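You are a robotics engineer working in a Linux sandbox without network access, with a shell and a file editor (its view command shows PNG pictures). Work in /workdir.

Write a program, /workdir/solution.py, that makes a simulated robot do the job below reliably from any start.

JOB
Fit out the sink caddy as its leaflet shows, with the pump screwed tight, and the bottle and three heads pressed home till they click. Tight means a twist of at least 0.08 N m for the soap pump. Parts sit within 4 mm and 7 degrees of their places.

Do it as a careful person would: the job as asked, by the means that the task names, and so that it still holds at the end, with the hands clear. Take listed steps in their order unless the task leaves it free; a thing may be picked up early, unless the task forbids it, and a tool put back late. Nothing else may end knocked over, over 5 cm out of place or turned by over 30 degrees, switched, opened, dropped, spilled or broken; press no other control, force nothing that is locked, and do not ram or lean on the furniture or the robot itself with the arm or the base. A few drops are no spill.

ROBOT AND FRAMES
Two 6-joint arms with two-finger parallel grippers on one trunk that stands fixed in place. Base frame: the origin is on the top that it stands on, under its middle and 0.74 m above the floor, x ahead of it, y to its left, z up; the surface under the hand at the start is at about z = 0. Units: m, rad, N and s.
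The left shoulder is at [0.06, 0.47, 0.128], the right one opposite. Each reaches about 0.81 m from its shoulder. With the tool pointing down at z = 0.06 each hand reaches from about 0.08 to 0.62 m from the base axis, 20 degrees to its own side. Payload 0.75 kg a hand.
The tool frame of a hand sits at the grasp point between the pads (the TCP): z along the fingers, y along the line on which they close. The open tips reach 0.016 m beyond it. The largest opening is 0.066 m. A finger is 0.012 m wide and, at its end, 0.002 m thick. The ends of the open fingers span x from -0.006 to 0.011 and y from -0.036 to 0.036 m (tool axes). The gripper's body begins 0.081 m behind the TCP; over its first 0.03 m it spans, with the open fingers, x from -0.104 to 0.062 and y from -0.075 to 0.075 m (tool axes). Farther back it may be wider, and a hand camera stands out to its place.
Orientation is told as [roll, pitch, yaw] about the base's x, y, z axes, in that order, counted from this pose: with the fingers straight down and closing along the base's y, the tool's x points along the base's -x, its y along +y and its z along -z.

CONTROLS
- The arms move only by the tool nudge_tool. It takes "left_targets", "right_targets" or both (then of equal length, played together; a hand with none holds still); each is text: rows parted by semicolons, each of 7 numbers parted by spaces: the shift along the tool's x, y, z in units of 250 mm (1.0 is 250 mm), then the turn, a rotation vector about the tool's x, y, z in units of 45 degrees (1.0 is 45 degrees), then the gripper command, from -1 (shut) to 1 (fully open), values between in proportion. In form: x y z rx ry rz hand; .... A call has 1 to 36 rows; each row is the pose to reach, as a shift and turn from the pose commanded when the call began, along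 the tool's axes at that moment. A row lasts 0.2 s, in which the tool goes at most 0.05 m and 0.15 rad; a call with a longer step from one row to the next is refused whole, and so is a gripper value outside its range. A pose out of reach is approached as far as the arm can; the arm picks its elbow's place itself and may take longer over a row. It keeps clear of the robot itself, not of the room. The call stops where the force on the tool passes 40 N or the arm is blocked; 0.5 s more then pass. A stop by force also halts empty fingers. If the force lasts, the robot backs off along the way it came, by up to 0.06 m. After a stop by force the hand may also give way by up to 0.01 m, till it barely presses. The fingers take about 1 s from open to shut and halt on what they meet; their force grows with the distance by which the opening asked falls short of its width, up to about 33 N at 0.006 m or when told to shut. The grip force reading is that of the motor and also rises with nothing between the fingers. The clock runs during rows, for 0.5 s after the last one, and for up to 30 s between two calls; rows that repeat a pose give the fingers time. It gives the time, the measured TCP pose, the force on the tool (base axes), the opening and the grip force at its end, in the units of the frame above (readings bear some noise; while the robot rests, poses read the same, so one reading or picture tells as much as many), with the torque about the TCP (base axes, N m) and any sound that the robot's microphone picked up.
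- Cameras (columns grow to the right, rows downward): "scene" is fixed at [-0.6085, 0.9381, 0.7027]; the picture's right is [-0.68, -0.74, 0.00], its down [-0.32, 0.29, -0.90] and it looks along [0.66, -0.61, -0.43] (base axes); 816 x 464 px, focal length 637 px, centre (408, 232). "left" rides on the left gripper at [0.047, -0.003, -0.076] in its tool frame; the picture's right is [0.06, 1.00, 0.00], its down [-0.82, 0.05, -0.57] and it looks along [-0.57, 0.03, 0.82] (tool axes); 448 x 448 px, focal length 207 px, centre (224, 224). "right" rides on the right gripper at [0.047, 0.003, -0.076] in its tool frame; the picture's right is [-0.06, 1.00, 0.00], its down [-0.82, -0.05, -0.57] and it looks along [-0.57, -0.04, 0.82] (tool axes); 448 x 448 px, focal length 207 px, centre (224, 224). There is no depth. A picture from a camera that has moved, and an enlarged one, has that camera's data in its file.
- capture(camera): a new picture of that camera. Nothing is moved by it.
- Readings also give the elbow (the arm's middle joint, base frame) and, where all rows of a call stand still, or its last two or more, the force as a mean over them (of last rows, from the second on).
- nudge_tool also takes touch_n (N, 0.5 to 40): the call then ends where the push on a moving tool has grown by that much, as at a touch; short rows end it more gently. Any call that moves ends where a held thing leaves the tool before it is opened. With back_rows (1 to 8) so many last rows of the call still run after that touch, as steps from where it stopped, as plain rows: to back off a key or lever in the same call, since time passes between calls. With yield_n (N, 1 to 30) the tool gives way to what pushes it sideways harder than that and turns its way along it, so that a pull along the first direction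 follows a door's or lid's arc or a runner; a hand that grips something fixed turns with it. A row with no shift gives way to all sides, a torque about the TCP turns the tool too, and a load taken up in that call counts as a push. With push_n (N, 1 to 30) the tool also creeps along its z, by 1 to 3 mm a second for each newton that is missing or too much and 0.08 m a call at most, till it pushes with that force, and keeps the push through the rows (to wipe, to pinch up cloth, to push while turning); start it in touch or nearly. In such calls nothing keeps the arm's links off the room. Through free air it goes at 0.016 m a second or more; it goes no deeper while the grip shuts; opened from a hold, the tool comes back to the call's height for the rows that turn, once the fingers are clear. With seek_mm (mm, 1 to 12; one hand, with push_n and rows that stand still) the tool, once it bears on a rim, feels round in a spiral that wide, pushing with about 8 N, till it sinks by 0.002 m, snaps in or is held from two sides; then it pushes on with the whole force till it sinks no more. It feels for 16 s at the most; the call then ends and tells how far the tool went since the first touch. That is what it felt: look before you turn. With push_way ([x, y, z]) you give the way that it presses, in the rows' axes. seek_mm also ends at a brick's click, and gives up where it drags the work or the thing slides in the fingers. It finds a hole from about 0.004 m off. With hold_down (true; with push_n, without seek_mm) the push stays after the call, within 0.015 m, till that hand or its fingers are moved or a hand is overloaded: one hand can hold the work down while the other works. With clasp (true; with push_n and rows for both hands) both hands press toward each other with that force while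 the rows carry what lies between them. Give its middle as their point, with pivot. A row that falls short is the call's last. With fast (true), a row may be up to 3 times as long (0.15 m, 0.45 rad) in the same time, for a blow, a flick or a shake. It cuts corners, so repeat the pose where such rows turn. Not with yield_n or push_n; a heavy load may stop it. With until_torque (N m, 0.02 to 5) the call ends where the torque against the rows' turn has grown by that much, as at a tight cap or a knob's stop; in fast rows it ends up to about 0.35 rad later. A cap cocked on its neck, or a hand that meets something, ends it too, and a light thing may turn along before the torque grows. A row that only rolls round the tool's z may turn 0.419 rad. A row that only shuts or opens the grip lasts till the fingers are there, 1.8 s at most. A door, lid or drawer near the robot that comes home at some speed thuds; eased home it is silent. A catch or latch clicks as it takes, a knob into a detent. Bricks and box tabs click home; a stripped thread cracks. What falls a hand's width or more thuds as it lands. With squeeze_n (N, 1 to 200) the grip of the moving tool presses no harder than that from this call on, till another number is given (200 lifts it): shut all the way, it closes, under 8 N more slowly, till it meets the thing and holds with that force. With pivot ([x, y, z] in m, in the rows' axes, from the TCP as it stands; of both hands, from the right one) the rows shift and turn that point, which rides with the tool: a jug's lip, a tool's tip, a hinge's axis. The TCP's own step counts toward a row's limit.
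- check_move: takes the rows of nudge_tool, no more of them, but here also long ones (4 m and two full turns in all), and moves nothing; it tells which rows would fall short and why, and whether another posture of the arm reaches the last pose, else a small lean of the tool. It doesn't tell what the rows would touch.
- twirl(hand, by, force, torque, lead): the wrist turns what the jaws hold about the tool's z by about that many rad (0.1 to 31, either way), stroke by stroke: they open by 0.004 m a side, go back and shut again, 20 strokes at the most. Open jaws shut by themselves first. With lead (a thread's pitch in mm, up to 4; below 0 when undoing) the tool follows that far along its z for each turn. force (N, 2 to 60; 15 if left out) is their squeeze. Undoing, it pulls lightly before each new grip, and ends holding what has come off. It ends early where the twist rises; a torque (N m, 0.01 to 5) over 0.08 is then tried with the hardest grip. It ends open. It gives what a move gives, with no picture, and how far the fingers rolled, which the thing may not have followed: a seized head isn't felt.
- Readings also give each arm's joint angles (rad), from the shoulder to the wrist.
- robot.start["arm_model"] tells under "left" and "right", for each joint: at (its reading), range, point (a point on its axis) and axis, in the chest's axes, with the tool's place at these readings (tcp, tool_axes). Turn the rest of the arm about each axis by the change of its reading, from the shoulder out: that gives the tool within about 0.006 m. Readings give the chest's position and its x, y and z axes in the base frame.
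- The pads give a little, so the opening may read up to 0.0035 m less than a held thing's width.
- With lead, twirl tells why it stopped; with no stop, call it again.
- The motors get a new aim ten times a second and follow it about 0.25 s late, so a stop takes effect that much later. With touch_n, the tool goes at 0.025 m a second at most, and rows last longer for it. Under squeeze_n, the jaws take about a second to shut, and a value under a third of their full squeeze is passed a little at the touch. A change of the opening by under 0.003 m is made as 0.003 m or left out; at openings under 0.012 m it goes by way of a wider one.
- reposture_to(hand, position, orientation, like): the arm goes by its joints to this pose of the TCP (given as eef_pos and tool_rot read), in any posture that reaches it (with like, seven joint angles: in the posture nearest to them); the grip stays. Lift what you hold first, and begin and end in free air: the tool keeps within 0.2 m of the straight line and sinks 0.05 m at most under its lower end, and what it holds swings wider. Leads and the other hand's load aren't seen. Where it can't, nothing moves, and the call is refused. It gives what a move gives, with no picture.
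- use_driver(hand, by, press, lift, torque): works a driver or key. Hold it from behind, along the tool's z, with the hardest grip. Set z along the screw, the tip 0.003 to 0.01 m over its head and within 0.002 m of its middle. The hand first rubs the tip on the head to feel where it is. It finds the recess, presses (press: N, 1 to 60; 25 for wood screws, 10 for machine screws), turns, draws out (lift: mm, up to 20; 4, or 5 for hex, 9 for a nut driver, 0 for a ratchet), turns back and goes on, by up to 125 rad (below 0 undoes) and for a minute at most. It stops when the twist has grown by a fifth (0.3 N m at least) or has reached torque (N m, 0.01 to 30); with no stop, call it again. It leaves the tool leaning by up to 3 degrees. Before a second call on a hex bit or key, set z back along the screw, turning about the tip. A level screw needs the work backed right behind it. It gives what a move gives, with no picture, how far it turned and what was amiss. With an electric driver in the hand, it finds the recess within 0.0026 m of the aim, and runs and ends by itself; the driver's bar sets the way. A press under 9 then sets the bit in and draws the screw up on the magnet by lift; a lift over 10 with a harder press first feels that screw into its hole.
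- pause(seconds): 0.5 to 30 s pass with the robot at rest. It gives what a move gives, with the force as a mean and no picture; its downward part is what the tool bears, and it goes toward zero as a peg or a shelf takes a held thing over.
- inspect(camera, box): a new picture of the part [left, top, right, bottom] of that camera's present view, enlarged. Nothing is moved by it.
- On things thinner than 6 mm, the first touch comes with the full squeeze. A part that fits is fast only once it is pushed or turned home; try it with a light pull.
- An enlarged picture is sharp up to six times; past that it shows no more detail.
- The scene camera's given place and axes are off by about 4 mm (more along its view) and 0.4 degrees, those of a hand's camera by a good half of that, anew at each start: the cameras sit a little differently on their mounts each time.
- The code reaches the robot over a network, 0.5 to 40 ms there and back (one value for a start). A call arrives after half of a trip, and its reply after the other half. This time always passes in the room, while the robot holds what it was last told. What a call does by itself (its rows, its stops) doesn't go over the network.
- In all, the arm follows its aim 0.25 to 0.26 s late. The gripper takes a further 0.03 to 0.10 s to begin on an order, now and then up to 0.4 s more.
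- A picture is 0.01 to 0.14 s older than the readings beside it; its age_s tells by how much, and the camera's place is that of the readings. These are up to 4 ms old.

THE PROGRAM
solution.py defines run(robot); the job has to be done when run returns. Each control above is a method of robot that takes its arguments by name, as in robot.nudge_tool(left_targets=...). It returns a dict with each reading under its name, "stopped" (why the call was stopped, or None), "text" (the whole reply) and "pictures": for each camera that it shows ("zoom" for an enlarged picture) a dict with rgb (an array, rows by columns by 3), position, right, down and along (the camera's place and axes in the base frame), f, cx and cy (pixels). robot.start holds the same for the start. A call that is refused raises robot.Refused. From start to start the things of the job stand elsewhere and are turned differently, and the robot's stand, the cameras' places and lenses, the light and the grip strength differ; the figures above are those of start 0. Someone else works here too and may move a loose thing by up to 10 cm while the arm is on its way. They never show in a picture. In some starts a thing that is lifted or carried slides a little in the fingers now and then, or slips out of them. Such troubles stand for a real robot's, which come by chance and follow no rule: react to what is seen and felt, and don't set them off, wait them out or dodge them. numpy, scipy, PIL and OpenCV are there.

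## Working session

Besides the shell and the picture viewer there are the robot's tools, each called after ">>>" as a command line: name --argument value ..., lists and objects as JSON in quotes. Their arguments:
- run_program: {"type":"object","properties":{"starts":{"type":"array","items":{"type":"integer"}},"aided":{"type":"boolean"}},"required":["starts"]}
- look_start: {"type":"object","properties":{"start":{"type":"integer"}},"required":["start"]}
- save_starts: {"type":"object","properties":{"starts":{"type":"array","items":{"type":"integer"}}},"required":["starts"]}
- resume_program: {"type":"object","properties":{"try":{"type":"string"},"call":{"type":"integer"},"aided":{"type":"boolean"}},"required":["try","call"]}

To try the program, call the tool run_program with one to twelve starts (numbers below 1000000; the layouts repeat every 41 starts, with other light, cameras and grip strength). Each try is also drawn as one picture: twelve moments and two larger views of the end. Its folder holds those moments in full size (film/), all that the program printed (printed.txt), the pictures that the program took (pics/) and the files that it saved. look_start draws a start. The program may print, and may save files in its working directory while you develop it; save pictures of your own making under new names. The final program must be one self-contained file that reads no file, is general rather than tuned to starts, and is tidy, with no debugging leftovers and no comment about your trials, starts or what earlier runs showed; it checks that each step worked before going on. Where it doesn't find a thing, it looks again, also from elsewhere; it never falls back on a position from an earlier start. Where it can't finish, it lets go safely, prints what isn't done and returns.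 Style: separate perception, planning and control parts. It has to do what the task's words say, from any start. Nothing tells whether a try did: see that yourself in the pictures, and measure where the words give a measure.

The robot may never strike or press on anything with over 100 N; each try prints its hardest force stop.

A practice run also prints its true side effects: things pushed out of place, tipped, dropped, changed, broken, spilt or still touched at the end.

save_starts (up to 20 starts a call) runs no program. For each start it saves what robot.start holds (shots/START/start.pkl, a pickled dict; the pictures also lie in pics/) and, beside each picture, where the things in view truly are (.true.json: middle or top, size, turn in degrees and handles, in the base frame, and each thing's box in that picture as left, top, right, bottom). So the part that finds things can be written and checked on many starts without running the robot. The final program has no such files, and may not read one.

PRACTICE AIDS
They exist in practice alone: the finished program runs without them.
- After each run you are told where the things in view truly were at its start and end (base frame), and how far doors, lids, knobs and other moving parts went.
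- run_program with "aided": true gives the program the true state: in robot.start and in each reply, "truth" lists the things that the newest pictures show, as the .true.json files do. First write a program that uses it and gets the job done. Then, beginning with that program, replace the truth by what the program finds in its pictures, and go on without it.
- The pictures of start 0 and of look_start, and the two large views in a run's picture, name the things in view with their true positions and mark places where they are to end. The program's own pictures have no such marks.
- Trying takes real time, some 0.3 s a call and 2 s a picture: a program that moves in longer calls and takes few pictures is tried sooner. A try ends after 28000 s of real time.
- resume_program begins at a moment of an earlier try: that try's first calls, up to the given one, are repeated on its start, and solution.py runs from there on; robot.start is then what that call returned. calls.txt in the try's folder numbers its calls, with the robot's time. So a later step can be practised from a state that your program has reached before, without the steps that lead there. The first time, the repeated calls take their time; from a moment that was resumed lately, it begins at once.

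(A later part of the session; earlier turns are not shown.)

```bash
cd /workdir && cat dev/src/85_skills.py | sed -n 1,260p
```

```text
# ======================================================================================
# Control: picking up, setting down and fitting
# ======================================================================================

THREAD, PITCH, TIGHT = 4 * np.pi, 3 * MM, 0.14
OTHER_ARM = certainty(1 * MM, 0.15 * DEG)
SWINGS = (0, -12, 12, -25, 25)
SLIPS = sorted(itertools.product(range(-16, 17, 8), range(-16, 17, 8), SWINGS), key=np.linalg.norm)
DABS = np.array([(0, 0), (0, 0), (0.9, 0), (-0.9, 0), (0, 0.9), (0, -0.9), (1.8, 0), (-1.8, 0)]) * MM


def slipped(x, z, turn):
    """A slide (mm, along the tool's axes) and a turn (degrees) between the pads."""
    return shift(x * MM, 0, (z + 10) * MM) @ spin(1, turn * DEG) @ shift(z=-10 * MM)


def circling(force, turns):
    """Forces for successive rows: steadily downward, with a small part that goes round."""
    angle = np.arange(6 * turns) * 60 * DEG
    sway = min(0.4 * force, 2.0) * np.c_[np.cos(angle), np.sin(angle), 0 * angle]
    return np.vstack([sway, np.zeros((2, 3))]) - force * UP


def upright(tool, axis):
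    """The tool at its height and roll, pointing straight down the vertical through this point."""
    return shift(*axis[:2], tool[2, 3]) @ spin(2, heading_of(-tool)) @ DOWNWARD


class Fitter(Explorer):
    """The skills of the job. Each raises Trouble when what it sees or feels is not as planned."""

    def view_of(self, hand, shape, T):
        outline = apply(T, shape.centre + 1.15 * (shape.points - shape.centre))
        return [self.rig.close_up(self.rig.station(hand.side), outline)]

    def check(self, guess, name):
        SHOW(name, guess, guess.views, self)  #DEV
        if guess.support < 0.55:
            raise Trouble(f"the {name} is not where it was expected")

    def look_at(self, hand, thing, reach):
        """Refines the pose of a thing that rests on the table or stands in another."""
        views = self.view_of(hand, thing.shape, thing.pose)
        guess = self.world.refine(thing, views, self.blockers(thing), reach)
        self.check(guess, thing.name)
        self.world.put(thing, guess.pose)

    def load_guess(self, hand, T, shift_doubt, turn_doubt):
        """The part in the hand, about at T; it can only slide and turn between the pads. A plate
        lies flat on them, whatever its thin edges seem to show."""
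        hold, play = hand.load.hold, 1.0
        if hold.width < 5 * MM:
            slip, play = inverse(hand.tool) @ T @ hold.tool, 0.05
            flat = shift(*slip[:3, 3] * [1, 0, 1]) @ spin(1, np.arctan2(slip[0, 2], slip[2, 2]))
            T = hand.tool @ flat @ inverse(hold.tool)
        prior = certainty((shift_doubt, play * 0.5 * MM, shift_doubt), (play * 1.5 * DEG, turn_doubt, play * 1.5 * DEG),
                          hand.tool[:3, :3])
        return Guess(hand.load.shape, T, prior, apply(inverse(T) @ hand.tool, 10 * MM * UP))

    def fit_load(self, hand, views, T):
        guess = self.load_guess(hand, T, 2 * MM, 4 * DEG)
        fit([guess], views, narrowing(6 * MM), self.blockers(hand.load.part))
        return guess

    def find_load(self, hand, views, poses):
        """The best guess of the part in the hand, fitted from these poses in turn till one agrees well."""
        best = self.fit_load(hand, views, poses[0])
        for T in poses[1:]:
            if best.support < 0.75:
                best = max(best, self.fit_load(hand, views, T), key=lambda guess: guess.support + 0.05 * (guess is best))
        return best_twist(hand.load.part.kind, best, lambda T: self.fit_load(hand, views, T))

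    def look_at_load(self, hand):
        """Checks that the part is still in the hand and finds how it sits there."""
        load, tool = hand.load, hand.tool
        if not hand.holds():
            raise Trouble(f"the {load.part.name} has slipped out of the fingers")
        views = self.view_of(hand, load.part.shape, tool @ load.pose)
        best = self.find_load(hand, views, [raised(tool, -sag * MM) @ slipped(0, 0, turn) @ load.pose
                                            for sag in (0, 7, 14) for turn in SWINGS])
        self.check(best, load.part.name + " in the hand")
        load.update(inverse(tool) @ best.pose)

    def draw_back(self, hand, tool, distance, upward):
        """Takes the hand to the tool pose and back from there, as far as the arm has room."""
        poses = np.array([hand.arm.backed(tool, share * distance, upward) for share in (0, 0.25, 0.5, 0.75, 1)])
        q, room = hand.arm.solve(poses)
        possible = (room > -0.02) & self.space(hand).fits_arm(q, 0)
        self.rig.slide(hand, *poses[:1 + np.argmin(np.r_[possible[1:], False])])

    def close_in(self, hand, part, stance):
        """Takes the open fingers from the hover to both sides of the part."""
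        self.rig.slide(hand, hand.arm.backed(part.pose @ stance.hold.tool, 30 * MM, stance.upward))
        self.look_at(hand, part, 3 * MM)
        self.rig.grip(hand, stance.hold.gap)
        self.ease_in(hand, part.pose @ stance.hold.tool, stance.upward)
        if part.kind.flat and stance.hold.width > 6 * MM:
            self.touch_down(hand, part.pose @ stance.hold.tool)

    def touch_down(self, hand, tool):
        """Lowers the fingertips from this pose onto what a flat thing lies on, to take it by its edges."""
        for _ in range(2):
            self.rig.bear(hand, raised(tool, -3.5 * MM), tool[:3, 3], np.tile(-1.5 * UP, (3, 1)))
            LOG("   touch", (hand.tool - tool)[:3, 3] * 1e3, hand.force)  #DEV

    def ease_in(self, hand, tool, upward):
        """Takes the open fingers the last of the way; if they bear on something there, the push is taken off."""
        for distance, rounds in ((18 * MM, 2), (4 * MM, 1), (0, 3)):
            miss = self.rig.ease(hand, hand.arm.backed(tool, distance, upward), rounds, 1 * MM)
        if length(miss) > 2.5 * MM:
            miss = self.rig.ease(hand, tool, 3, 1.5 * MM)
        LOG("   eased in", miss * 1e3, hand.force)  #DEV
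        if length(miss) > 5 * MM:
            raise Trouble("the fingers met something on their way in")
        if hand.force[2] > 0.7 * RESISTANCE:
            self.rig.slide(hand, raised(hand.tool, 1.5 * MM))

    def grasp(self, hand, part, hold, T):
        """Shuts the fingers on the part that stands at T."""
        self.rig.pinch(hand, part.kind.soft)
        LOG("   grasp gap", hand.gap)  #DEV
        least = 0.5 * hold.width if part.kind.soft else max(hold.width - 6 * MM, 1 * MM)
        if not least < hand.gap < hold.width + 2 * MM:
            self.rig.grip(hand, hold.gap)
            raise Trouble(f"the fingers did not get hold of the {part.name}")
        held = inverse(hand.tool) @ T
        held[1, 3] -= apply(held, apply(hold.tool, 10 * MM * UP))[1]
        hand.load = Load(part, hold, held, hand.gap)

    def approach(self, part, stance):
        """Brings a hand's open fingers to both sides of a part; returns the hand."""
        hand = self.rig.hands[stance.side]
        self.go(self.rig.other(hand), PARKED)
        part.pose = stance.place
        self.remap()
        self.go_to(hand, hand.arm.backed(stance.tool, HOVER, stance.upward))
        if part.rider_of is self.world.block:
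            self.look_at(hand, part.rider_of, 6 * MM)
        self.look_at(hand, part, 6 * MM)
        self.rig.check_reach(hand, part.pose @ stance.hold.tool)
        self.close_in(hand, part, stance)
        return hand

    def take(self, part, stance):
        hand = self.approach(part, stance)
        self.grasp(hand, part, stance.hold, part.pose)
        part.pose, part.rider_of, part.packed, part.perched = None, None, None, False
        self.remap()
        return hand

    def pick(self, part, stance):
        depth = part.depth
        hand = self.take(part, stance)
        self.draw_back(hand, raised(hand.tool, depth), 20 * MM, 1)
        self.look_at_load(hand)

    def tool_for(self, hand, place):
        return hand.arm.within_reach(place @ inverse(hand.load.pose), hand.load.part.kind.lip(place), 4 * DEG)

    def let_go(self, hand, stance, carrier, tool):
        """Leaves the part on the carrier (None for the table), centred at this pose of the tool."""
        part = hand.load.part
        part.pose, part.rider_of = tool @ hand.load.pose, carrier
        self.withdraw(hand, stance, tool)

    def withdraw(self, hand, stance, tool):
        """Opens the fingers as wide as there is room, centres them at the tool pose and draws them back."""
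        hand.load = None
        gap, wide = stance.hold.gap, min(stance.hold.gap + 12 * MM, OPEN)
        roomy = self.space(hand).with_gap(wide).fits_hand(hand.q[None], 4 * MM)[0]
        self.rig.grip(hand, wide if roomy else gap)
        self.rig.ease(hand, tool, 2, 2 * MM)
        self.draw_back(hand, tool, HOVER, stance.upward)
        self.rig.grip(hand, OPEN)
        self.remap()

    def set_down(self, hand, stance):
        part = hand.load.part
        self.go_to(hand, hand.arm.backed(self.tool_for(hand, raised(stance.place, 8 * MM)), 20 * MM, 1))
        self.look_at_load(hand)
        for height, rounds in ((6 * MM, 1), (2 * MM, 2), (-1.5 * MM, 1)):
            self.rig.ease(hand, self.tool_for(hand, raised(stance.place, height)), rounds)
        LOG("   set down", hand.force)  #DEV
        self.let_go(hand, stance, None, hand.tool)
        part.pose = stance.place
        self.look_at(hand, part, 6 * MM)

    def put_away(self, hand):
        """Lowers the load onto open table, however it hangs in the fingers, and lets go."""
        drop = max(apply(hand.load.pose, hand.load.part.shape.points)[:, 2].max(), 17 * MM)
        tools = np.array([shift(*spot[:2], drop + 2 * MM) @ spin(2, yaw * DEG) @ DOWNWARD
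                          for spot in open_spots(self.terrain) for yaw in (0, 90, -90)]).reshape(-1, 4, 4)
        q, room = hand.arm.solve(raised(tools, 40 * MM))
        good = (np.minimum(room, hand.arm.solve(tools)[1]) > 0.1) & self.space(hand).allows(q, 15 * MM)
        if not good.any():
            raise Trouble(f"there is no room for the {hand.load.part.name}")
        self.go(hand, q[np.argmax(good)])
        with suppress(Trouble):
            self.rig.slide(hand, tools[np.argmax(good)], touch_n=5)
        self.go(hand, hand.q)
        hand.load.part.last, hand.load = hand.tool[:3, 3], None
        self.rig.grip(hand, OPEN)
        self.draw_back(hand, hand.tool, HOVER, 1)

    def shove(self, part, stance, last):
        """Moves a part along with the shut fingertips, from the stance to the last pose. They bear on
        one that lies flat."""
        hand, pressing = self.rig.hands[stance.side], -7 * MM * part.lies_flat
        self.go(self.rig.other(hand), PARKED)
        self.rig.grip(hand, 0)
        self.go_to(hand, raised(stance.tool, HOVER))
        self.rig.slide(hand, stance.tool, touch_n=8)
        LOG("   shove", (hand.tool - stance.tool)[:3, 3] * 1e3, hand.force)  #DEV
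        self.rig.slide(hand, raised(stance.tool, pressing), raised(last, pressing), touch_n=12)
        LOG("   shoved", (hand.tool - last)[:3, 3] * 1e3, hand.force)  #DEV
        part.pose, part.perched = shift(*(last - stance.tool)[:3, 3]) @ part.pose, False
        self.rig.slide(hand, raised(hand.tool, HOVER))

    def take_over(self, hand, part, hold, T):
        """Closes in on a part that the other hand holds about at T, and grips it."""
        for distance, reach in ((HOVER, 5 * MM), (30 * MM, 3 * MM)):
            self.rig.slide(hand, hand.arm.backed(T @ hold.tool, distance, 0))
            views = self.view_of(hand, part.shape, T)
            guess = Guess(part.shape, T, certainty(reach / 2, 1.5 * DEG))
            fit([guess], views, narrowing(reach), self.blockers(part))
            self.check(guess, part.name + " in the other hand")
            T = guess.pose
        self.rig.grip(hand, hold.gap)
        self.ease_in(hand, T @ hold.tool, 0)
        self.grasp(hand, part, hold, T)

    def hand_over(self, giver, giving, taking):
        part, taker = giver.load.part, self.rig.other(giver)
        self.go(taker, PARKED)
        self.go_to(giver, self.tool_for(giver, giving.place))
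        self.look_at_load(giver)
        T = giver.tool @ giver.load.pose
        self.go_to(taker, taker.arm.backed(T @ taking.hold.tool, 2 * HOVER, 0))
        try:
            self.take_over(taker, part, taking.hold, T)
        except Trouble:
            self.draw_back(taker, taker.tool, 1.5 * HOVER, 0)
            raise
        self.withdraw(giver, giving, giver.tool)
        self.draw_back(giver, giver.tool, HOVER / 2, 0)
        self.look_at_load(taker)
        self.go(giver, PARKED)

    def watch(self, hand, part, tools):
        """Takes the other hand to where it sees the part's seat, clear of this one at these tool poses."""
        watcher, seat = self.rig.other(hand), self.world.seat_of(part)
        points = apply(seat, ring(part.entry + 6 * MM, 0.03, count=12))
        centres, radii = arm_balls(hand.arm, np.vstack([hand.q, hand.arm.solve(np.array(tools))[0]]))
        space = Space(watcher.arm, self.terrain, (centres.reshape(-1, 3), np.tile(radii, len(centres)) + 0.025))
        blockers = Solids.joined([POLE.solids, arm_solids(hand.arm, hand.q, hand.gap), *self.blockers()])
        beside, face = (hand.tool @ hand.arm.mount)[:3, 3], part.kind.flat * seat[:3, 0]
        self.go(watcher, best_view(space, watcher.q, points, blockers, beside, face))
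```

```bash
cd /workdir && cat dev/src/85_skills.py | sed -n 260,511p
```

```text
    def site_views(self, hand, part, T):
        """Both hand cameras' views of the caddy and of the part, which is about at T. If the caddy
        has shifted, the model follows it."""
        caddy = self.world.caddy
        site = np.vstack([apply(place, part.shape.points) for place in (T, self.world.seat_of(part))])
        targets = np.vstack([site + 12 * MM, site - 12 * MM]), apply(caddy.pose, CADDY.points * 1.1)
        stations = [self.rig.station(h.side) for h in (hand, self.rig.other(hand))]
        views = [self.rig.close_up(station, points) for station in stations for points in targets]
        guess = refit(CADDY, caddy.pose, views[1::2], self.blockers(caddy), 9 * MM, {stations[1]: OTHER_ARM})
        self.check(guess, caddy.name)
        self.world.put(caddy, guess.pose)
        return views

    def fit_site(self, views, part, guess, reach):
        """Fits the part's guess, its parent and the caddy at once, as the first camera's arm reckons them."""
        parent, caddy = part.parent, self.world.caddy
        level = certainty((reach, reach, 0.7 * MM), (0.15 * DEG, 0.15 * DEG, 7 * reach))
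        guesses = {caddy: Guess(CADDY, caddy.pose, level)}
        if parent is not caddy:
            guesses[parent] = Guess(parent.shape, parent.pose, certainty((reach / 2, reach / 2, 1 * MM), 2 * DEG))
        guesses[part] = guess
        fit(list(guesses.values()), views, narrowing(reach), self.blockers(*guesses), {views[-1].station: OTHER_ARM})
        for thing, fitted in guesses.items():
            self.check(fitted, thing.name)
        self.world.put(caddy, levelled(guesses[caddy].pose))
        if parent is not caddy:
            self.world.put(parent, guesses[parent].pose)

    def over_seat(self, hand, place):
        """The posture that holds the load a little above its entry, aside from whatever stands close."""
        steps = [spin(2, heading * DEG)[:3, 0] * aside * MM for aside in (0, 4, 8, 12) for heading in range(0, 360, 45)]
        tools = [self.tool_for(hand, shift(*step) @ raised(place, hand.load.part.entry + 15 * MM)) for step in steps]
        q, room = hand.arm.solve(np.array(tools))
        free = sum(self.space(hand).allows(q, margin) & (room > -0.02) for margin in (4 * MM, 7 * MM))
        return q[np.argmax(free)]

    def offer(self, hand, stance):
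        """Brings the held part to just over its seat; returns its pose when seated."""
        load, part = hand.load, hand.load.part
        variant = inverse(self.world.seat_of(part)) @ stance.place
        self.go(hand, self.over_seat(hand, stance.place))
        self.look_at_load(hand)
        self.watch(hand, part, [stance.tool, hand.arm.backed(stance.tool, HOVER, stance.upward)])
        views = self.site_views(hand, part, hand.tool @ load.pose)
        poses = [load.pose] + [slipped(*slip) @ inverse(load.hold.tool) for slip in SLIPS]
        guess = self.load_guess(hand, self.find_load(hand, views, hand.tool @ poses).pose, 1.5 * MM, 3 * DEG)
        self.fit_site(views, part, guess, 4 * MM)
        load.update(inverse(hand.tool) @ guess.pose)
        return self.world.seat_of(part) @ variant

    def height_over(self, hand, place):
        return (hand.tool @ hand.load.pose)[2, 3] - place[2, 3]

    def astray(self, hand, place):
        """How far to the side of its place the mouth of the held part is."""
        lip = hand.load.part.kind.lip
        return (lip(hand.tool @ hand.load.pose) - lip(place)) * [1, 1, 0]

    def bear_on(self, hand, place, lead, forces):
        """Bears on the mouth of the held part, aimed at the place from lead below where it is. The
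        aim gives way where the caddy guides the part; elsewhere it is steered back to the middle."""
        load, part = hand.load, hand.load.part
        height, aside = self.height_over(hand, place), self.astray(hand, place)
        if part.guided:
            load.trim = aside / 2 * (height < part.entry - 4 * MM)
        else:
            load.trim = np.clip(load.trim - aside / 2, -3 * MM, 3 * MM)
        there = shift(*load.trim) @ raised(place, height - lead)
        clicks = self.rig.clicks
        self.rig.bear(hand, self.tool_for(hand, there), part.kind.lip(there), forces)
        load.clicked |= self.rig.clicks > clicks and self.height_over(hand, place) < 4 * MM
        LOG("   bear", round(-forces[-1][2], 1), (part.kind.lip(hand.tool @ load.pose) - part.kind.lip(place)) * 1e3, hand.force, hand.gap)  #DEV

    def back_out(self, hand, place):
        part = hand.load.part
        self.rig.slide(hand, self.tool_for(hand, raised(place, part.entry + 15 * MM)), speed=0.04)
        part.rider_of = None
        raise Stuck(f"the {part.name} does not go in")

    def enter(self, hand, place, rim):
        """Dabs the held part at its opening, whose rim it meets at this height, till it is in."""
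        self.rig.ease(hand, self.tool_for(hand, raised(place, rim + 8 * MM)))
        for aim in (place @ shift(*dab) for dab in DABS):
            for height, rounds in ((4 * MM, 5), (0, 1), (-3 * MM, 1)):
                self.rig.ease(hand, self.tool_for(hand, raised(aim, rim + height)), rounds)
                LOG("   at", round(height * 1e3, 1), ((hand.tool @ hand.load.pose)[:3, 3] - place[:3, 3]) * 1e3, hand.force)  #DEV
            for progress in (-np.inf, 0.7 * MM, 1.5 * MM):
                if progress < rim - self.height_over(hand, place) < 2.5 * MM:
                    self.bear_on(hand, aim, 1.5 * MM, circling(2.5, 2))
            if self.height_over(hand, place) < rim - 2.5 * MM:
                return
        self.back_out(hand, place)

    def sink(self, hand, place):
        """Lets the held part down with a light, circling push till it stops, or strays as it does
        when it turns in the fingers; returns its height."""
        part, height, force, stalls = hand.load.part, self.height_over(hand, place), 2.0, 0
        while stalls < (3 if height > (7 if part.fastening else 2) * MM else 1) and height > -4 * MM and force < 13:
            sliding = force == 2 and 20 * MM < height < part.entry - 5 * MM
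            lead = np.clip(height - 18 * MM, 2 * MM, 7 * MM) if sliding else 1.5 * MM
            self.bear_on(hand, place, lead, circling(force, 1 if sliding else 2))
            sunk, height = height - self.height_over(hand, place), self.height_over(hand, place)
            if part.guided and length(self.astray(hand, place)) > 5 * MM:
                break
            if sunk > 0.8 * MM:
                force, stalls = max(force - sunk / (2 * MM), 2.0), 0
            else:
                force, stalls = force + 1.5, stalls + (hand.force[2] > 3)
        return height

    def press(self, hand, place):
        """Pushes on the held part, harder and harder, till it clicks."""
        load, force = hand.load, 10
        with suppress(Trouble):
            while not load.clicked and force < 50 and hand.force[2] < 35 and self.height_over(hand, place) > -4 * MM:
                self.bear_on(hand, place, 0, np.array([-force * UP] * 4))
                force += 4
        load.part.fast |= load.clicked

    def push_home(self, hand, place):
        """Takes the held part, which has entered, to its seat."""
        part = hand.load.part
        part.rider_of = part.parent
        if self.sink(hand, place) > 11 * MM and not part.fast:
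            self.back_out(hand, place)
        if part.fastening == "click":
            self.press(hand, place)

    def release(self, hand, stance, place):
        """Takes the push off the held part, which is about at the place, and lets go of it there."""
        part = hand.load.part
        if part.kind.soft:
            self.rig.ease(hand, self.tool_for(hand, raised(place, 0.5 * MM)), 4, 0.8 * MM)
        else:
            self.bear_on(hand, place, 0, np.array([-0.5 * UP] * 3))
        SNAP(self, hand, "down")  #DEV
        self.let_go(hand, stance, part.parent, self.tool_for(hand, raised(place, self.height_over(hand, place))))

    def let_settle(self, hand, stance, place):
        """Centres the held part and slackens the grip, so that its thread meets the mate under its own weight."""
        self.rig.ease(hand, self.tool_for(hand, raised(place, self.height_over(hand, place))), 3, 1 * MM)
        LOG("   settle", ((hand.tool @ hand.load.pose)[:3, 3] - place[:3, 3]) * 1e3, hand.force)  #DEV
        part, tool = hand.load.part, hand.tool
        for gap in hand.gap + np.array([-3, 0.2]) * MM:
            self.rig.grip(hand, gap)
        self.let_go(hand, stance, part.parent, tool)

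    def insert(self, hand, stance):
        """Puts the held part into its seat."""
        part = hand.load.part
        place = self.offer(hand, stance)
        for rim in part.rims:
            self.enter(hand, place, rim)
        if part.fastening == "screw":
            self.let_settle(hand, stance, place)
        else:
            self.push_home(hand, place)
            self.release(hand, stance, place)

    def reseat(self, part, stance):
        """Lifts a part that stands in its parent a little, which frees it if it is jammed and lets
        a latch take again, and pushes it home. Returns the hand."""
        place = self.world.nearest_seat(part, stance.place)
        hand = self.take(part, stance)
        if part.fast:
            place = hand.tool @ hand.load.pose
        part.rider_of, height = part.parent, self.height_over(hand, place)
        for lifted_to in np.clip(part.entry - 5 * MM, height, height + np.array([4, 8]) * MM):
            self.rig.ease(hand, self.tool_for(hand, raised(place, lifted_to)), 2, 1 * MM)
        LOG("   lifted", round(self.height_over(hand, place) * 1e3, 1), hand.force)  #DEV
        self.push_home(hand, place)
        self.release(hand, stance, place)
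        return hand

    def swivel(self, part, stance):
        """Turns a part on its seat toward the way that it should face. Returns the hand."""
        hand = self.take(part, stance)
        part.rider_of, now = part.parent, hand.tool @ hand.load.pose
        angle = np.clip(heading_of(inverse(now) @ self.world.seat_of(part)), -25 * DEG, 25 * DEG)
        for share in (0.2, 0.4, 0.6, 0.8, 1, 1):
            self.rig.ease(hand, self.tool_for(hand, now @ spin(2, share * angle)), 2)
        self.release(hand, stance, now @ spin(2, angle))
        return hand

    def push(self, part, stance):
        """Presses on a part with the fingertips. Returns the hand."""
        hand = self.approach(part, stance)
        place, part.pose = part.pose, None
        hand.load = Load(part, stance.hold, inverse(stance.hold.tool), hand.gap)
        self.remap()
        self.press(hand, place)
        hand.load, part.pose = None, place
        self.draw_back(hand, hand.tool, HOVER, stance.upward)
        self.rig.grip(hand, OPEN)
        self.remap()
        return hand

    def turn(self, hand, axis, angle):
        """Turns the hand about the upright axis, bearing down lightly. Returns the twist that it meets."""
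        T = upright(hand.tool, axis)
        self.rig.bear(hand, T, T[:3, 3], np.tile(-6 * UP, (int(angle / 0.13) + 3, 1)), hand.arm.sign * angle)
        LOG("   turn", round(angle, 2), hand.tool[:3, 3] * 1e3, hand.force, round(hand.torque[2], 2))  #DEV
        return hand.torque[2]

    def stroke(self, hand, part, axis, end):
        """Turns the gripped part till the wrist's roll is at the end, the part is tight or the
        fingers slip off it, then takes the twist off. Returns the angle."""
        start, sign = hand.q[5], hand.arm.sign
        twist = [self.turn(hand, axis, angle) for angle in (0, 0, 0.15)][-1]
        while not part.fast and sign * (end - hand.q[5]) > 0.3 and length(hand.tool[:2, 3] - axis[:2]) < 4 * MM:
            before, twist = twist, self.turn(hand, axis, 0.3)
            part.fast = (before + twist) / 2 > TIGHT
        if twist > TIGHT:
            self.turn(hand, axis, 0)
        return sign * (hand.q[5] - start)

    def screw(self, part, stance, route):
        """Turns the part down its thread, stroke by stroke, in a grip that slips before the thread
        can strip. Returns the hand."""
        hand = self.approach(part, stance)
        axis, turned = (part.pose @ stance.hold.tool)[:3, 3], 0.0
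        start, end = route.roll_span(hand.side, hand.q)[::int(hand.arm.sign)]
        while not part.fast and turned < 1.5 * THREAD:
            self.rig.grip(hand, stance.hold.gap)
            self.rig.follow(hand, densely([hand.q, np.r_[hand.q[:5], start]], 0.02))
            height = stance.tool[2, 3] - PITCH * min(turned, THREAD) / (2 * np.pi)
            self.rig.ease(hand, upright(raised(hand.tool, height - hand.tool[2, 3]), axis), 3, 1 * MM)
            self.rig.grip(hand, 0, 18 if turned < THREAD + 1 else 26)
            turned += max(self.stroke(hand, part, axis, end), 0.5)
        self.withdraw(hand, stance, upright(hand.tool, axis))
        return hand

    def verify(self, hand, part):
        """Finds out how a part stands in or on its parent."""
        views = self.site_views(hand, part, part.pose)
        guess = self.world.find_over_seat(part, views, self.blockers(part))
        guess = Guess(part.shape, guess.pose, certainty(2 * MM, 3 * DEG))
        self.fit_site(views, part, guess, 4 * MM)
        self.world.put(part, guess.pose)
        self.remap()
        LOG("   misfit", np.array(self.world.misfit(part)) / [MM, MM, DEG])  #DEV

    def examine(self, part):
        """Takes both hands to where they see a part that stands in its parent, and verifies it."""
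        near, far = sorted(self.hands, key=lambda hand: length(hand.arm.shoulder - part.pose[:3, 3]))
        for hand in self.hands:
            self.go(hand, PARKED)
        self.watch(far, part, [far.tool])
        with suppress(Trouble):
            self.watch(near, part, [near.tool])
        self.verify(near, part)
```

```bash
cd /workdir && cat dev/src/45_world.py; sed -n 160,198p dev/src/30_vision.py
```

```text
# ======================================================================================
# Perception: the model of the table
# ======================================================================================

SEARCH_ORDER = ("leaflet", "block", "first divider", "second divider", "bottle", "blue pad", "yellow pad",
                "red pad", "cup head", "cup handle", "dish head", "pump", "dish handle", "pump head")


def levelled(T):
    return shift(*T[:2, 3]) @ spin(2, heading_of(T))


def fit_rider(shape, T, views, blockers, reach):
    """Fits a shape that stands loosely in another."""
    guess = Guess(shape, T, certainty(reach / 3, 2 * DEG), shape.centre * [1, 1, 0.3])
    fit([guess], views, narrowing(reach), blockers)
    return guess


def best_twist(kind, guess, refit_from):
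    """What looks different all round, like the pump head with its spout, may have turned about its
    axis while most of its edges still agree: the best of the guess and of those turned thus."""
    turns = (-50, -36, -24, -12, 12, 24, 36, 50) if kind.turns == 1 else ()
    best = max((refit_from(guess.pose @ spin(2, turn * DEG)) for turn in turns), key=lambda g: g.support, default=guess)
    return best if best.support > guess.support + 0.04 else guess


class World:
    """Where the table ends and where each thing is; a thing in a hand or lost has no pose."""

    def __init__(self):
        self.things = kit()
        self.caddy, self.block = self.things["caddy"], self.things["block"]
        self.parts = [thing for thing in self.things.values() if thing.parent]
        self.edges = None

    def present(self, *without):
        return [thing for thing in self.things.values() if thing.pose is not None and thing not in without]

    def loose(self):
        return [part for part in self.parts if part.pose is not None and part.rider_of is None]

    def latching(self, part):
        """The parts that should have clicked by this one's turn, the most likely to be loose first: what
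        has not or stands high, then the bottle, which every twist of the pump works on, then the latest."""
        due = [other for index, other in enumerate(self.parts)
               if other.fastening == "click" and (other.fast or index <= self.parts.index(part))]
        return sorted(due[:1] + due[:0:-1], key=lambda other: other.fast and self.misfit(other)[0] < 2.5 * MM)

    def layout(self, *without):
        return {thing: thing.pose for thing in self.present(*without)}

    def solids(self, *without):
        placed = [thing.shape.solids.placed(thing.pose, 0.7 * MM) for thing in self.present(*without)]
        return [Solids.joined(placed)] if placed else []

    def put(self, thing, T):
        """Notes a thing's new pose; what stands in it goes along."""
        for rider in self.present():
            if rider.rider_of is thing and thing.pose is not None:
                self.put(rider, T @ inverse(thing.pose) @ rider.pose)
        thing.pose = T

    def planned(self, part):
        """Where the parts before this one will be when its turn has come."""
        poses = {self.caddy: self.caddy.pose}
        for earlier in self.parts[:self.parts.index(part)]:
            poses[earlier] = poses[earlier.parent] @ earlier.seat
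        return poses

    def seat_of(self, part):
        """The part's pose when fitted: on its parent, and turned as the caddy is."""
        seat = part.parent.pose @ part.seat
        return seat @ spin(2, heading_of(inverse(seat) @ self.caddy.pose))

    def nearest_seat(self, part, T):
        """Of the part's poses when fitted, the one that is turned most like T."""
        seats = self.seat_of(part) @ part.kind.symmetries
        return seats[np.argmax(np.trace(inverse(T) @ seats, axis1=1, axis2=2))]

    def misfit(self, part):
        """How far the part is off its seat: upward, sideways and in angle."""
        off = inverse(self.nearest_seat(part, part.pose)) @ part.pose
        away = apply(off, part.shape.centre) - part.shape.centre
        angle = angle_between(off[:3, 2], UP) if part.kind.turns == ROUND else length(vector_of(off[:3, :3]))
        return away[2], length(away[:2]), angle

    def askew(self, part, T):
        """Whether a part that has to face one way, like the spout, is on its seat at T but faces another."""
        off = inverse(self.seat_of(part)) @ T
        return part.kind.turns == 1 and abs(heading_of(off)) > 4 * DEG and length(off[:3, 3]) < 9 * MM

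    def sits_right(self, part):
        """Whether the part is on its seat. What has clicked cannot be far off, however it looks."""
        height, aside, angle = self.misfit(part)
        slack = 1.0 if not part.fastening else 2.0 if part.fastening == "click" else 1.5
        return (part.fast or not part.fastening) and abs(height) < 2 * MM * slack \
            and aside < 3.2 * MM * slack and angle < 5.5 * DEG * slack and not self.askew(part, part.pose)

    def ready_to_fasten(self, part):
        """Whether the part stands so near its seat that it can be clicked or screwed home."""
        height, aside, angle = self.misfit(part)
        return bool(part.fastening) and height < 9 * MM and aside < 6 * MM and angle < 10 * DEG

    def refine(self, thing, views, blockers, reach):
        """A guess of the thing's pose near the known one."""
        method = fit_rider if thing.rider_of else fit_freely if thing.perched else refit
        return method(thing.shape, thing.pose, views, blockers, reach)

    def find_over_seat(self, part, views, blockers):
        """The best guess of a part that stands anywhere between its seat and its entry. A pad may
        also lean, with its foot on the rim."""
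        sunk = self.misfit(part)[0]
        seated = fit_rider(part.shape, self.nearest_seat(part, part.pose), views, blockers, 4 * MM)
        best = fit_rider(part.shape, part.pose, views, blockers, 5 * MM)
        starts = [(fit_freely, self.seat_of(part) @ shift(-way * 9 * MM, 0, 30 * MM) @ spin(1, way * 21 * DEG))
                  for way in (-1, 1) if part.kind.soft]
        starts += [(fit_rider, raised(part.pose, rise - sunk)) for rise in np.arange(0, part.entry + 4 * MM, 7 * MM)]
        for method, T in starts:
            if max(best.support, seated.support) < 0.8:
                best = max(best, method(part.shape, T, views, blockers, 7 * MM), key=lambda guess: guess.support)
        best = best if best.support > seated.support + 0.03 else seated
        return best_twist(part.kind, best, lambda T: fit_rider(part.shape, T, views, blockers, 4 * MM))

    def confirm(self, thing, scan):
        """Whether the scan shows the thing about where it was; refines its pose."""
        views, blockers = scan.showing(thing), self.solids(thing)
        if thing.parent and thing.rider_of is thing.parent:
            guess = self.find_over_seat(thing, views, blockers)
        else:
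            guess = self.refine(thing, views, blockers, 5 * MM)
        there = guess.support > 0.6 or guess.support > 0.45 and scan.likeness(thing, guess.pose) > 0.5
        LOG("   confirm", thing.name, round(guess.support, 2), round(guess.seen, 2), round(scan.likeness(thing, guess.pose), 2))  #DEV
        if there:
            self.put(thing, guess.pose)
        return there

    def follow_caddy(self, scan, overviews):
        """Finds the caddy anew, near where it was."""
        last = self.caddy.pose
        yaws = heading_of(last) + np.arange(-12, 13) * 4 * DEG
        matches = [match_caddy(views[0], last[:2, 3], (0.13, 0.13), yaws) for views in overviews]
        for merit, near in sorted(matches, key=lambda match: -match[0])[:5]:
            if merit > 0.05:
                self.put(self.caddy, near)
                if self.confirm(self.caddy, scan):
                    return
        self.put(self.caddy, last)
        raise Trouble("the caddy was not found again")

    def found_in(self, thing, carrier, T, scan):
        thing.pose, thing.rider_of = T, carrier
        if not self.confirm(thing, scan):
            thing.pose = thing.rider_of = None
        return thing.pose is not None

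    def hunt(self, thing, scan):
        """Looks for a thing in any pose, around where it was lost and around the caddy."""
        known = [(other.shape, other.pose) for other in self.present()]
        for point in (thing.last, *apply(self.caddy.pose, np.array([[-0.08, 0, 0], [0.08, 0, 0]]))):
            if thing.pose is None and scan.facing(point, 0):
                thing.pose = Hunt(scan, np.r_[point[:2], RIM], known, self.solids()).find(thing)
        thing.perched = thing.pose is not None

    def seek(self, thing, scan, thorough):
        """Looks for a thing in the packing block, if it came in it, on the table and, if it is its
        turn, in its seat and, if thorough, anywhere."""
        thing.rider_of, thing.perched = None, False
        if thing.packed is None or self.block.pose is None \
                or not self.found_in(thing, self.block, self.block.pose @ thing.packed, scan):
            thing.pose, thing.sought = scan.search(thing, self.edges, self.solids()), True
        if thing.pose is None and thing is next(part for part in self.parts if not part.fitted):
            seated = self.found_in(thing, thing.parent, self.seat_of(thing), scan)
            if not seated and thorough and thing.last is not None:
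                self.hunt(thing, scan)
        if thing.pose is not None:
            thing.fast &= thing.rider_of is thing.parent
            scan.explain(thing.shape, thing.pose)
        LOG("   seek", thing.name, None if thing.pose is None else apply(thing.pose, thing.shape.centre) * 1e3)  #DEV

    def scan_of(self, overviews):
        """The scan of these overviews, in which the caddy has been found."""
        scan = Scan([view for group in overviews for view in group[1:]])
        self.edges = self.edges or scan.table_edges()
        scan.confine(self.edges)
        if not self.confirm(self.caddy, scan):
            self.follow_caddy(scan, overviews)
        return scan

    def review(self, overviews):
        """Counts those parts as not fitted that are not seen in their seats or now stand high or askew."""
        scan = self.scan_of(overviews)
        for thing in self.present():
            scan.explain(thing.shape, thing.pose)
        for part in self.parts:
            guess = self.find_over_seat(part, scan.showing(part), self.solids(part))
            seen = guess.support > 0.6
            LOG("   review", part.name, round(guess.support, 2), (guess.pose - part.pose)[:3, 3] * 1e3)  #DEV
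            part.fitted = seen and guess.pose[2, 3] < part.pose[2, 3] + 4 * MM and not self.askew(part, guess.pose)
            T = guess.pose if seen else scan.search(part, self.edges, self.solids())
            if not part.fitted and T is not None:
                self.put(part, T)
                part.rider_of = part.parent if seen else None
                part.fast &= seen and part.fastening == "screw"

    def take_stock(self, overviews, held, thorough):
        """Confirms what was known and searches for the rest. Returns what was not found; that
        stays in the model where it was last seen."""
        scan = self.scan_of(overviews)
        loose = [thing for thing in map(self.things.get, SEARCH_ORDER) if not thing.fitted and thing not in held]
        lost = {thing: (thing.pose, thing.rider_of) for thing in loose
                if thing.pose is None or not self.confirm(thing, scan)}
        for thing in lost:
            if thing.pose is not None:
                thing.pose, thing.last = None, apply(thing.pose, thing.shape.centre)
        for thing in self.present():
            scan.explain(thing.shape, thing.pose)
        for thing in lost:
            self.seek(thing, scan, thorough)
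        missing = [thing for thing in lost if thing.pose is None]
        for thing in missing:
            thing.pose, thing.rider_of = lost[thing]
        return missing
def fit(guesses, views, reaches, blockers=(), loose=None):
    """Moves the guesses, and the stations in loose (station: prior), till the edges agree.
    Each of the reaches is one round with edges sought that far. Returns, per loose station,
    the information that the pictures gave about it."""
    loose = loose or {}
    for g in guesses: g.views = views  #DEV
    slots = {item: slice(6 * i, 6 * i + 6) for i, item in enumerate([*guesses, *loose])}
    priors = {**{g: g.prior for g in guesses}, **loose}
    frame = lambda item: item.pose if item in loose else item.frame
    origins = {item: frame(item) for item in slots}
    for reach in reaches:
        solids = {g: g.shape.solids.placed(g.pose, 0.7 * MM) for g in guesses}
        matches = [Match(g, view, [*blockers, *(solids[o] for o in guesses if o is not g)], reach, bristly)
                   for g in guesses for view in views for bristly in {False, g.shape.bristles < np.inf}]
        matches = [m for m in matches if len(m.points)]
        for width in reach * np.array([0.5, 0.4, 0.3, 0.25, 0.2]):
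            evidence, push = np.zeros((6 * len(slots),) * 2), np.zeros(6 * len(slots))
            for match in matches:
                miss, matched, noise, points, ways = match.pull(width)
                J = np.zeros((len(miss), len(push)))
                for item, sign in ((match.guess, 1), (match.view.station, -1)):
                    if item in slots:
                        J[:, slots[item]] = sign * np.c_[ways, np.cross(points - frame(item)[:3, 3], ways)]
                weighted = J.T * (0.3 * matched / noise ** 2)
                evidence += weighted @ J
                push += weighted @ miss
            total = evidence.copy()
            for item, slot in slots.items():
                total[slot, slot] += priors[item]
                push[slot] -= priors[item] @ twist_between(origins[item], frame(item))
            step = np.linalg.solve(total, push)
            for item, slot in slots.items():
                moved = nudged(frame(item), step[slot])
                item.pose = moved if item in loose else moved @ shift(*-item.pivot)
    for g in guesses:
        marks = [(m.pull(0.5 * MM)[1], m.spacing) for m in matches if m.guess is g]
        g.seen = sum(len(a) * spacing for a, spacing in marks)
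        g.support = sum(np.sum(a > 0.5) * spacing for a, spacing in marks) / max(g.seen, 1e-9)
    return {station: evidence[slots[station], slots[station]] for station in loose}
```

```bash
cd /workdir && cat dev/off.py && cat dev/see.py && sed -n 1,110p dev/src/15_parts.py
```

```text
import sys; sys.path.insert(0,'/workdir/dev')
from sol import *
from mont import mont
from layouts import things
class Fake:
    Refused=Exception
    def __init__(s,start): s.start=start
def load(run,name='st'):
    st,rec,start,X=pickle.load(open(f'{run}/{name}.pkl','rb')); rig=Rig(Fake(start)); out=[]
    for s,e in X['errors'].items(): rig.hands[s].arm.set_errors(e)
    for cam,j,g,vs in st:
        S=Station(cam,j,g); rig.locate(S)
        out.append((S,[View(S,dict(rgb=r,f=f,cx=c[0]+.5,cy=c[1]+.5)) for r,f,c in vs]))
    X['rec']=rec; return rig,out,X
def truth(run): return things(int(run.rstrip('/').split('start')[1])%41)
def bgr(v): return v.rgb[...,::-1].copy()
def shot(run,n):
    D=pickle.load(open(f'/workdir/runs/{run}/see/{int(n):03d}.pkl','rb')); K=kit(); V=[]
    for j,f,c,T,R in D['views']:
        S=Station('x',{},{},T,Solids(R[0].astype(float),*R[1:])); V.append(View(S,dict(rgb=cv2.imdecode(j,1),f=f,cx=c[0]+.5,cy=c[1]+.5)))
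    D['views']=V; D['thing']=K[D['name']]; D['blockers']=[Solids.joined([K[n].shape.solids.placed(T,.0007) for n,T in D['others'].items()])]; return D
from off import *
# usage: see.py RUN 12 13c ... [-f first pose] ; writes dev/m.png
a=sys.argv[1:]; run=glob.glob('/workdir/runs/%03d_start*%s'%(int(a[0].split('_')[0]),a[0].split('_')[1] if '_' in a[0] else ''))
run=[r for r in run if '_' not in a[0] or r.endswith('start'+a[0].split('_')[1])][0].split('/')[-1]; ims=[]; first='-f' in a
for x in a[1:]:
    if x[0]=='-': continue
    n=int(x.rstrip('abcd')); k='abcd'.index(x[-1]) if x[-1] in 'abcd' else 0
    if os.path.exists(f'/workdir/runs/{run}/see/{n:03d}.jpg'): ims.append(cv2.imread(f'/workdir/runs/{run}/see/{n:03d}.jpg')); continue
    D=shot(run,n); im=overlay(D['views'][k],[(D['thing'].shape.scaled(D['scale']) if np.abs(D.get('scale',np.ones(3))-1).max()>.01 else D['thing'].shape,D['first' if first else 'pose'])],2,D['blockers']); cv2.putText(im,x,(5,30),0,1,(0,0,255),2); ims.append(im)
mont(ims,'/workdir/dev/m.png',min(len(ims),3 if len(ims)>4 else 2),size=450 if len(ims)>4 else 560)


@dataclass(eq=False)
class Hold:
    """A way to grip a part: the tool's pose in the part's frame and the width between the pads."""
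    tool: np.ndarray
    width: float
    cost: float = 0.0

    @property
    def gap(self):
        return min(self.width + 12 * MM, OPEN)


def holds(height, back, width, leans, headings=(0,), cost=0.0, aside=0, frame=np.eye(4)):
    """Holds aimed at a point of the z axis of the frame (the part's own if left out), or aside (mm)
    of it, leaning about the closing line by each of the leans (degrees) either way. back (mm) keeps
    the TCP short of that point."""
    return [Hold(frame @ spin(2, heading * DEG) @ shift(np.sign(lean) * aside * MM, 0, height * MM)
                 @ spin(1, lean * DEG) @ DOWNWARD @ shift(z=-back * MM), width * MM, cost)
            for heading in headings for lean in sorted({*leans, *(-a for a in leans)})]


def pushes(height, gap, headings=(0,)):
    """Holds in which the fingertips, this far apart (mm), stand just over a face at this height."""
    return holds(height, 19, gap - 12, (0, 15, 30), headings)


def lying(height, side=0):
    """The rest of a part whose axis lies level at this height (mm)."""
    return shift(z=height * MM) @ spin(1, np.pi / 2) @ spin(2, side * DEG)


def upturned(height):
    """The rest of a part of this height (mm) that stands on its head."""
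    return shift(z=height * MM) @ spin(1, np.pi)


@dataclass(eq=False)
class Kind:
    """What is known about a sort of thing. turns: how often it looks the same in a full turn
    about its z. rests: its usual poses on a table; it may be set down in the first `stable` of them.
    spills: further poses, after a fall and on the way back from one.
    mouth: the height of the rim with which it meets its parent last. telltale: a piece that tells
    which way round it stands."""
    shape: Shape
    turns: int = 1
    rests: tuple = (np.eye(4),)
    holds: list = ()
    stable: int = 1
    reversible: bool = False
    soft: bool = False
    mouth: float = 0.0
    pushes: list = ()
    telltale: Shape = None
    spills: tuple = ()

    @cached_property
    def symmetries(self):
        turned = spin(2, np.arange(self.turns) * 2 * np.pi / self.turns)
        over = shift(*self.shape.centre) @ spin(1, np.pi) @ shift(*-self.shape.centre)
        return np.concatenate([turned, turned @ over]) if self.reversible else turned

    @property
    def flat(self):
        """Whether it is a thin plate, with its faces across its x."""
        return np.ptp(self.shape.points[:, 0]) < 6 * MM

    def lip(self, T):
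        """The middle of the mouth when it stands at T, whichever way up."""
        return apply(T, UP * (self.mouth if T[2, 2] > -0.5 else 2 * self.shape.centre[2]))

    def repeats(self, T):
        """How often it looks the same in a full turn about the vertical when it rests at T."""
        return self.turns if abs(T[2, 2]) > 0.9 else 1 + self.reversible


ROUND = 24
STANDING = np.eye(4)
ASIDE = [shift(z=10.35 * MM) @ spin(2, turn * DEG) @ spin(0, np.pi / 2) for turn in (-12, 192)]
LEANS = (0, 15, 30, 42, 54, 70, 90)


def handle_kind(shape, neck):
    return Kind(shape, ROUND, (STANDING,), holds(neck, 0, 17, LEANS[:5]) + holds(neck - 6, 8, 17, LEANS[3:], cost=0.2)
                + holds(25, 6, 26, (90, 115), cost=0.5), spills=(lying(12.85),))


KINDS = {
    "caddy": Kind(CADDY),
    "block": Kind(BLOCK, telltale=TOWER),
    "leaflet": Kind(LEAFLET),
    "divider": Kind(DIVIDER, 2, (lying(1.9),),
                    holds(50, 8.5, 4, LEANS[:4], (90,)) + holds(28, 32, 4, (42, 54), (90,), 0.3)
                    + holds(28, 28, 4, (70, 90), (90,), 0.3) + holds(49, 8.5, 4, (1, 15, 30, 42, 54), (90,), 0.2, 20)
                    + holds(0, 18, 56, (0, 12), (90, 270), frame=shift(z=28 * MM) @ spin(1, np.pi / 2)),
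                    stable=0, reversible=True, spills=(STANDING, lying(34.4, 90))),
    "bottle": Kind(BOTTLE, 4, (STANDING, lying(26.8)),
                   holds(61, 3, 54, LEANS) + holds(41, 8, 54, (90,), cost=0.2)
                   + holds(22, 3, 54, (90, 110, 126), cost=0.3),
                   stable=2, pushes=pushes(81.8, 34) + pushes(81.8, 46, (45,)), telltale=NECK),
    "pump": Kind(PUMP, ROUND, (lying(17),),
                 holds(73, 9, 34, LEANS) + holds(51, 4, 6, (90, 115), cost=0.4) + holds(91, 6, 16, (90,), cost=0.4),
                 mouth=62 * MM),
    "pump head": Kind(PUMP_HEAD, 1, (STANDING,),
                      holds(14, 6, 26, LEANS[:4], (0, 25, 155, 180, 205, 335))
                      + holds(14, 12, 53, (42, 48), (78, 102, 258, 282), 0.8, frame=shift(13.5 * MM))
                      + holds(11, 12.5, 53, (132, 138), (78, 102, 258, 282), 0.8, frame=shift(13.5 * MM))
                      + holds(10.35, 10, 26, (180, 160), (0, 180), 0.8)
                      + holds(0, 8, 21, (0, 20), (0,), 0.8, frame=ASIDE[0])
```

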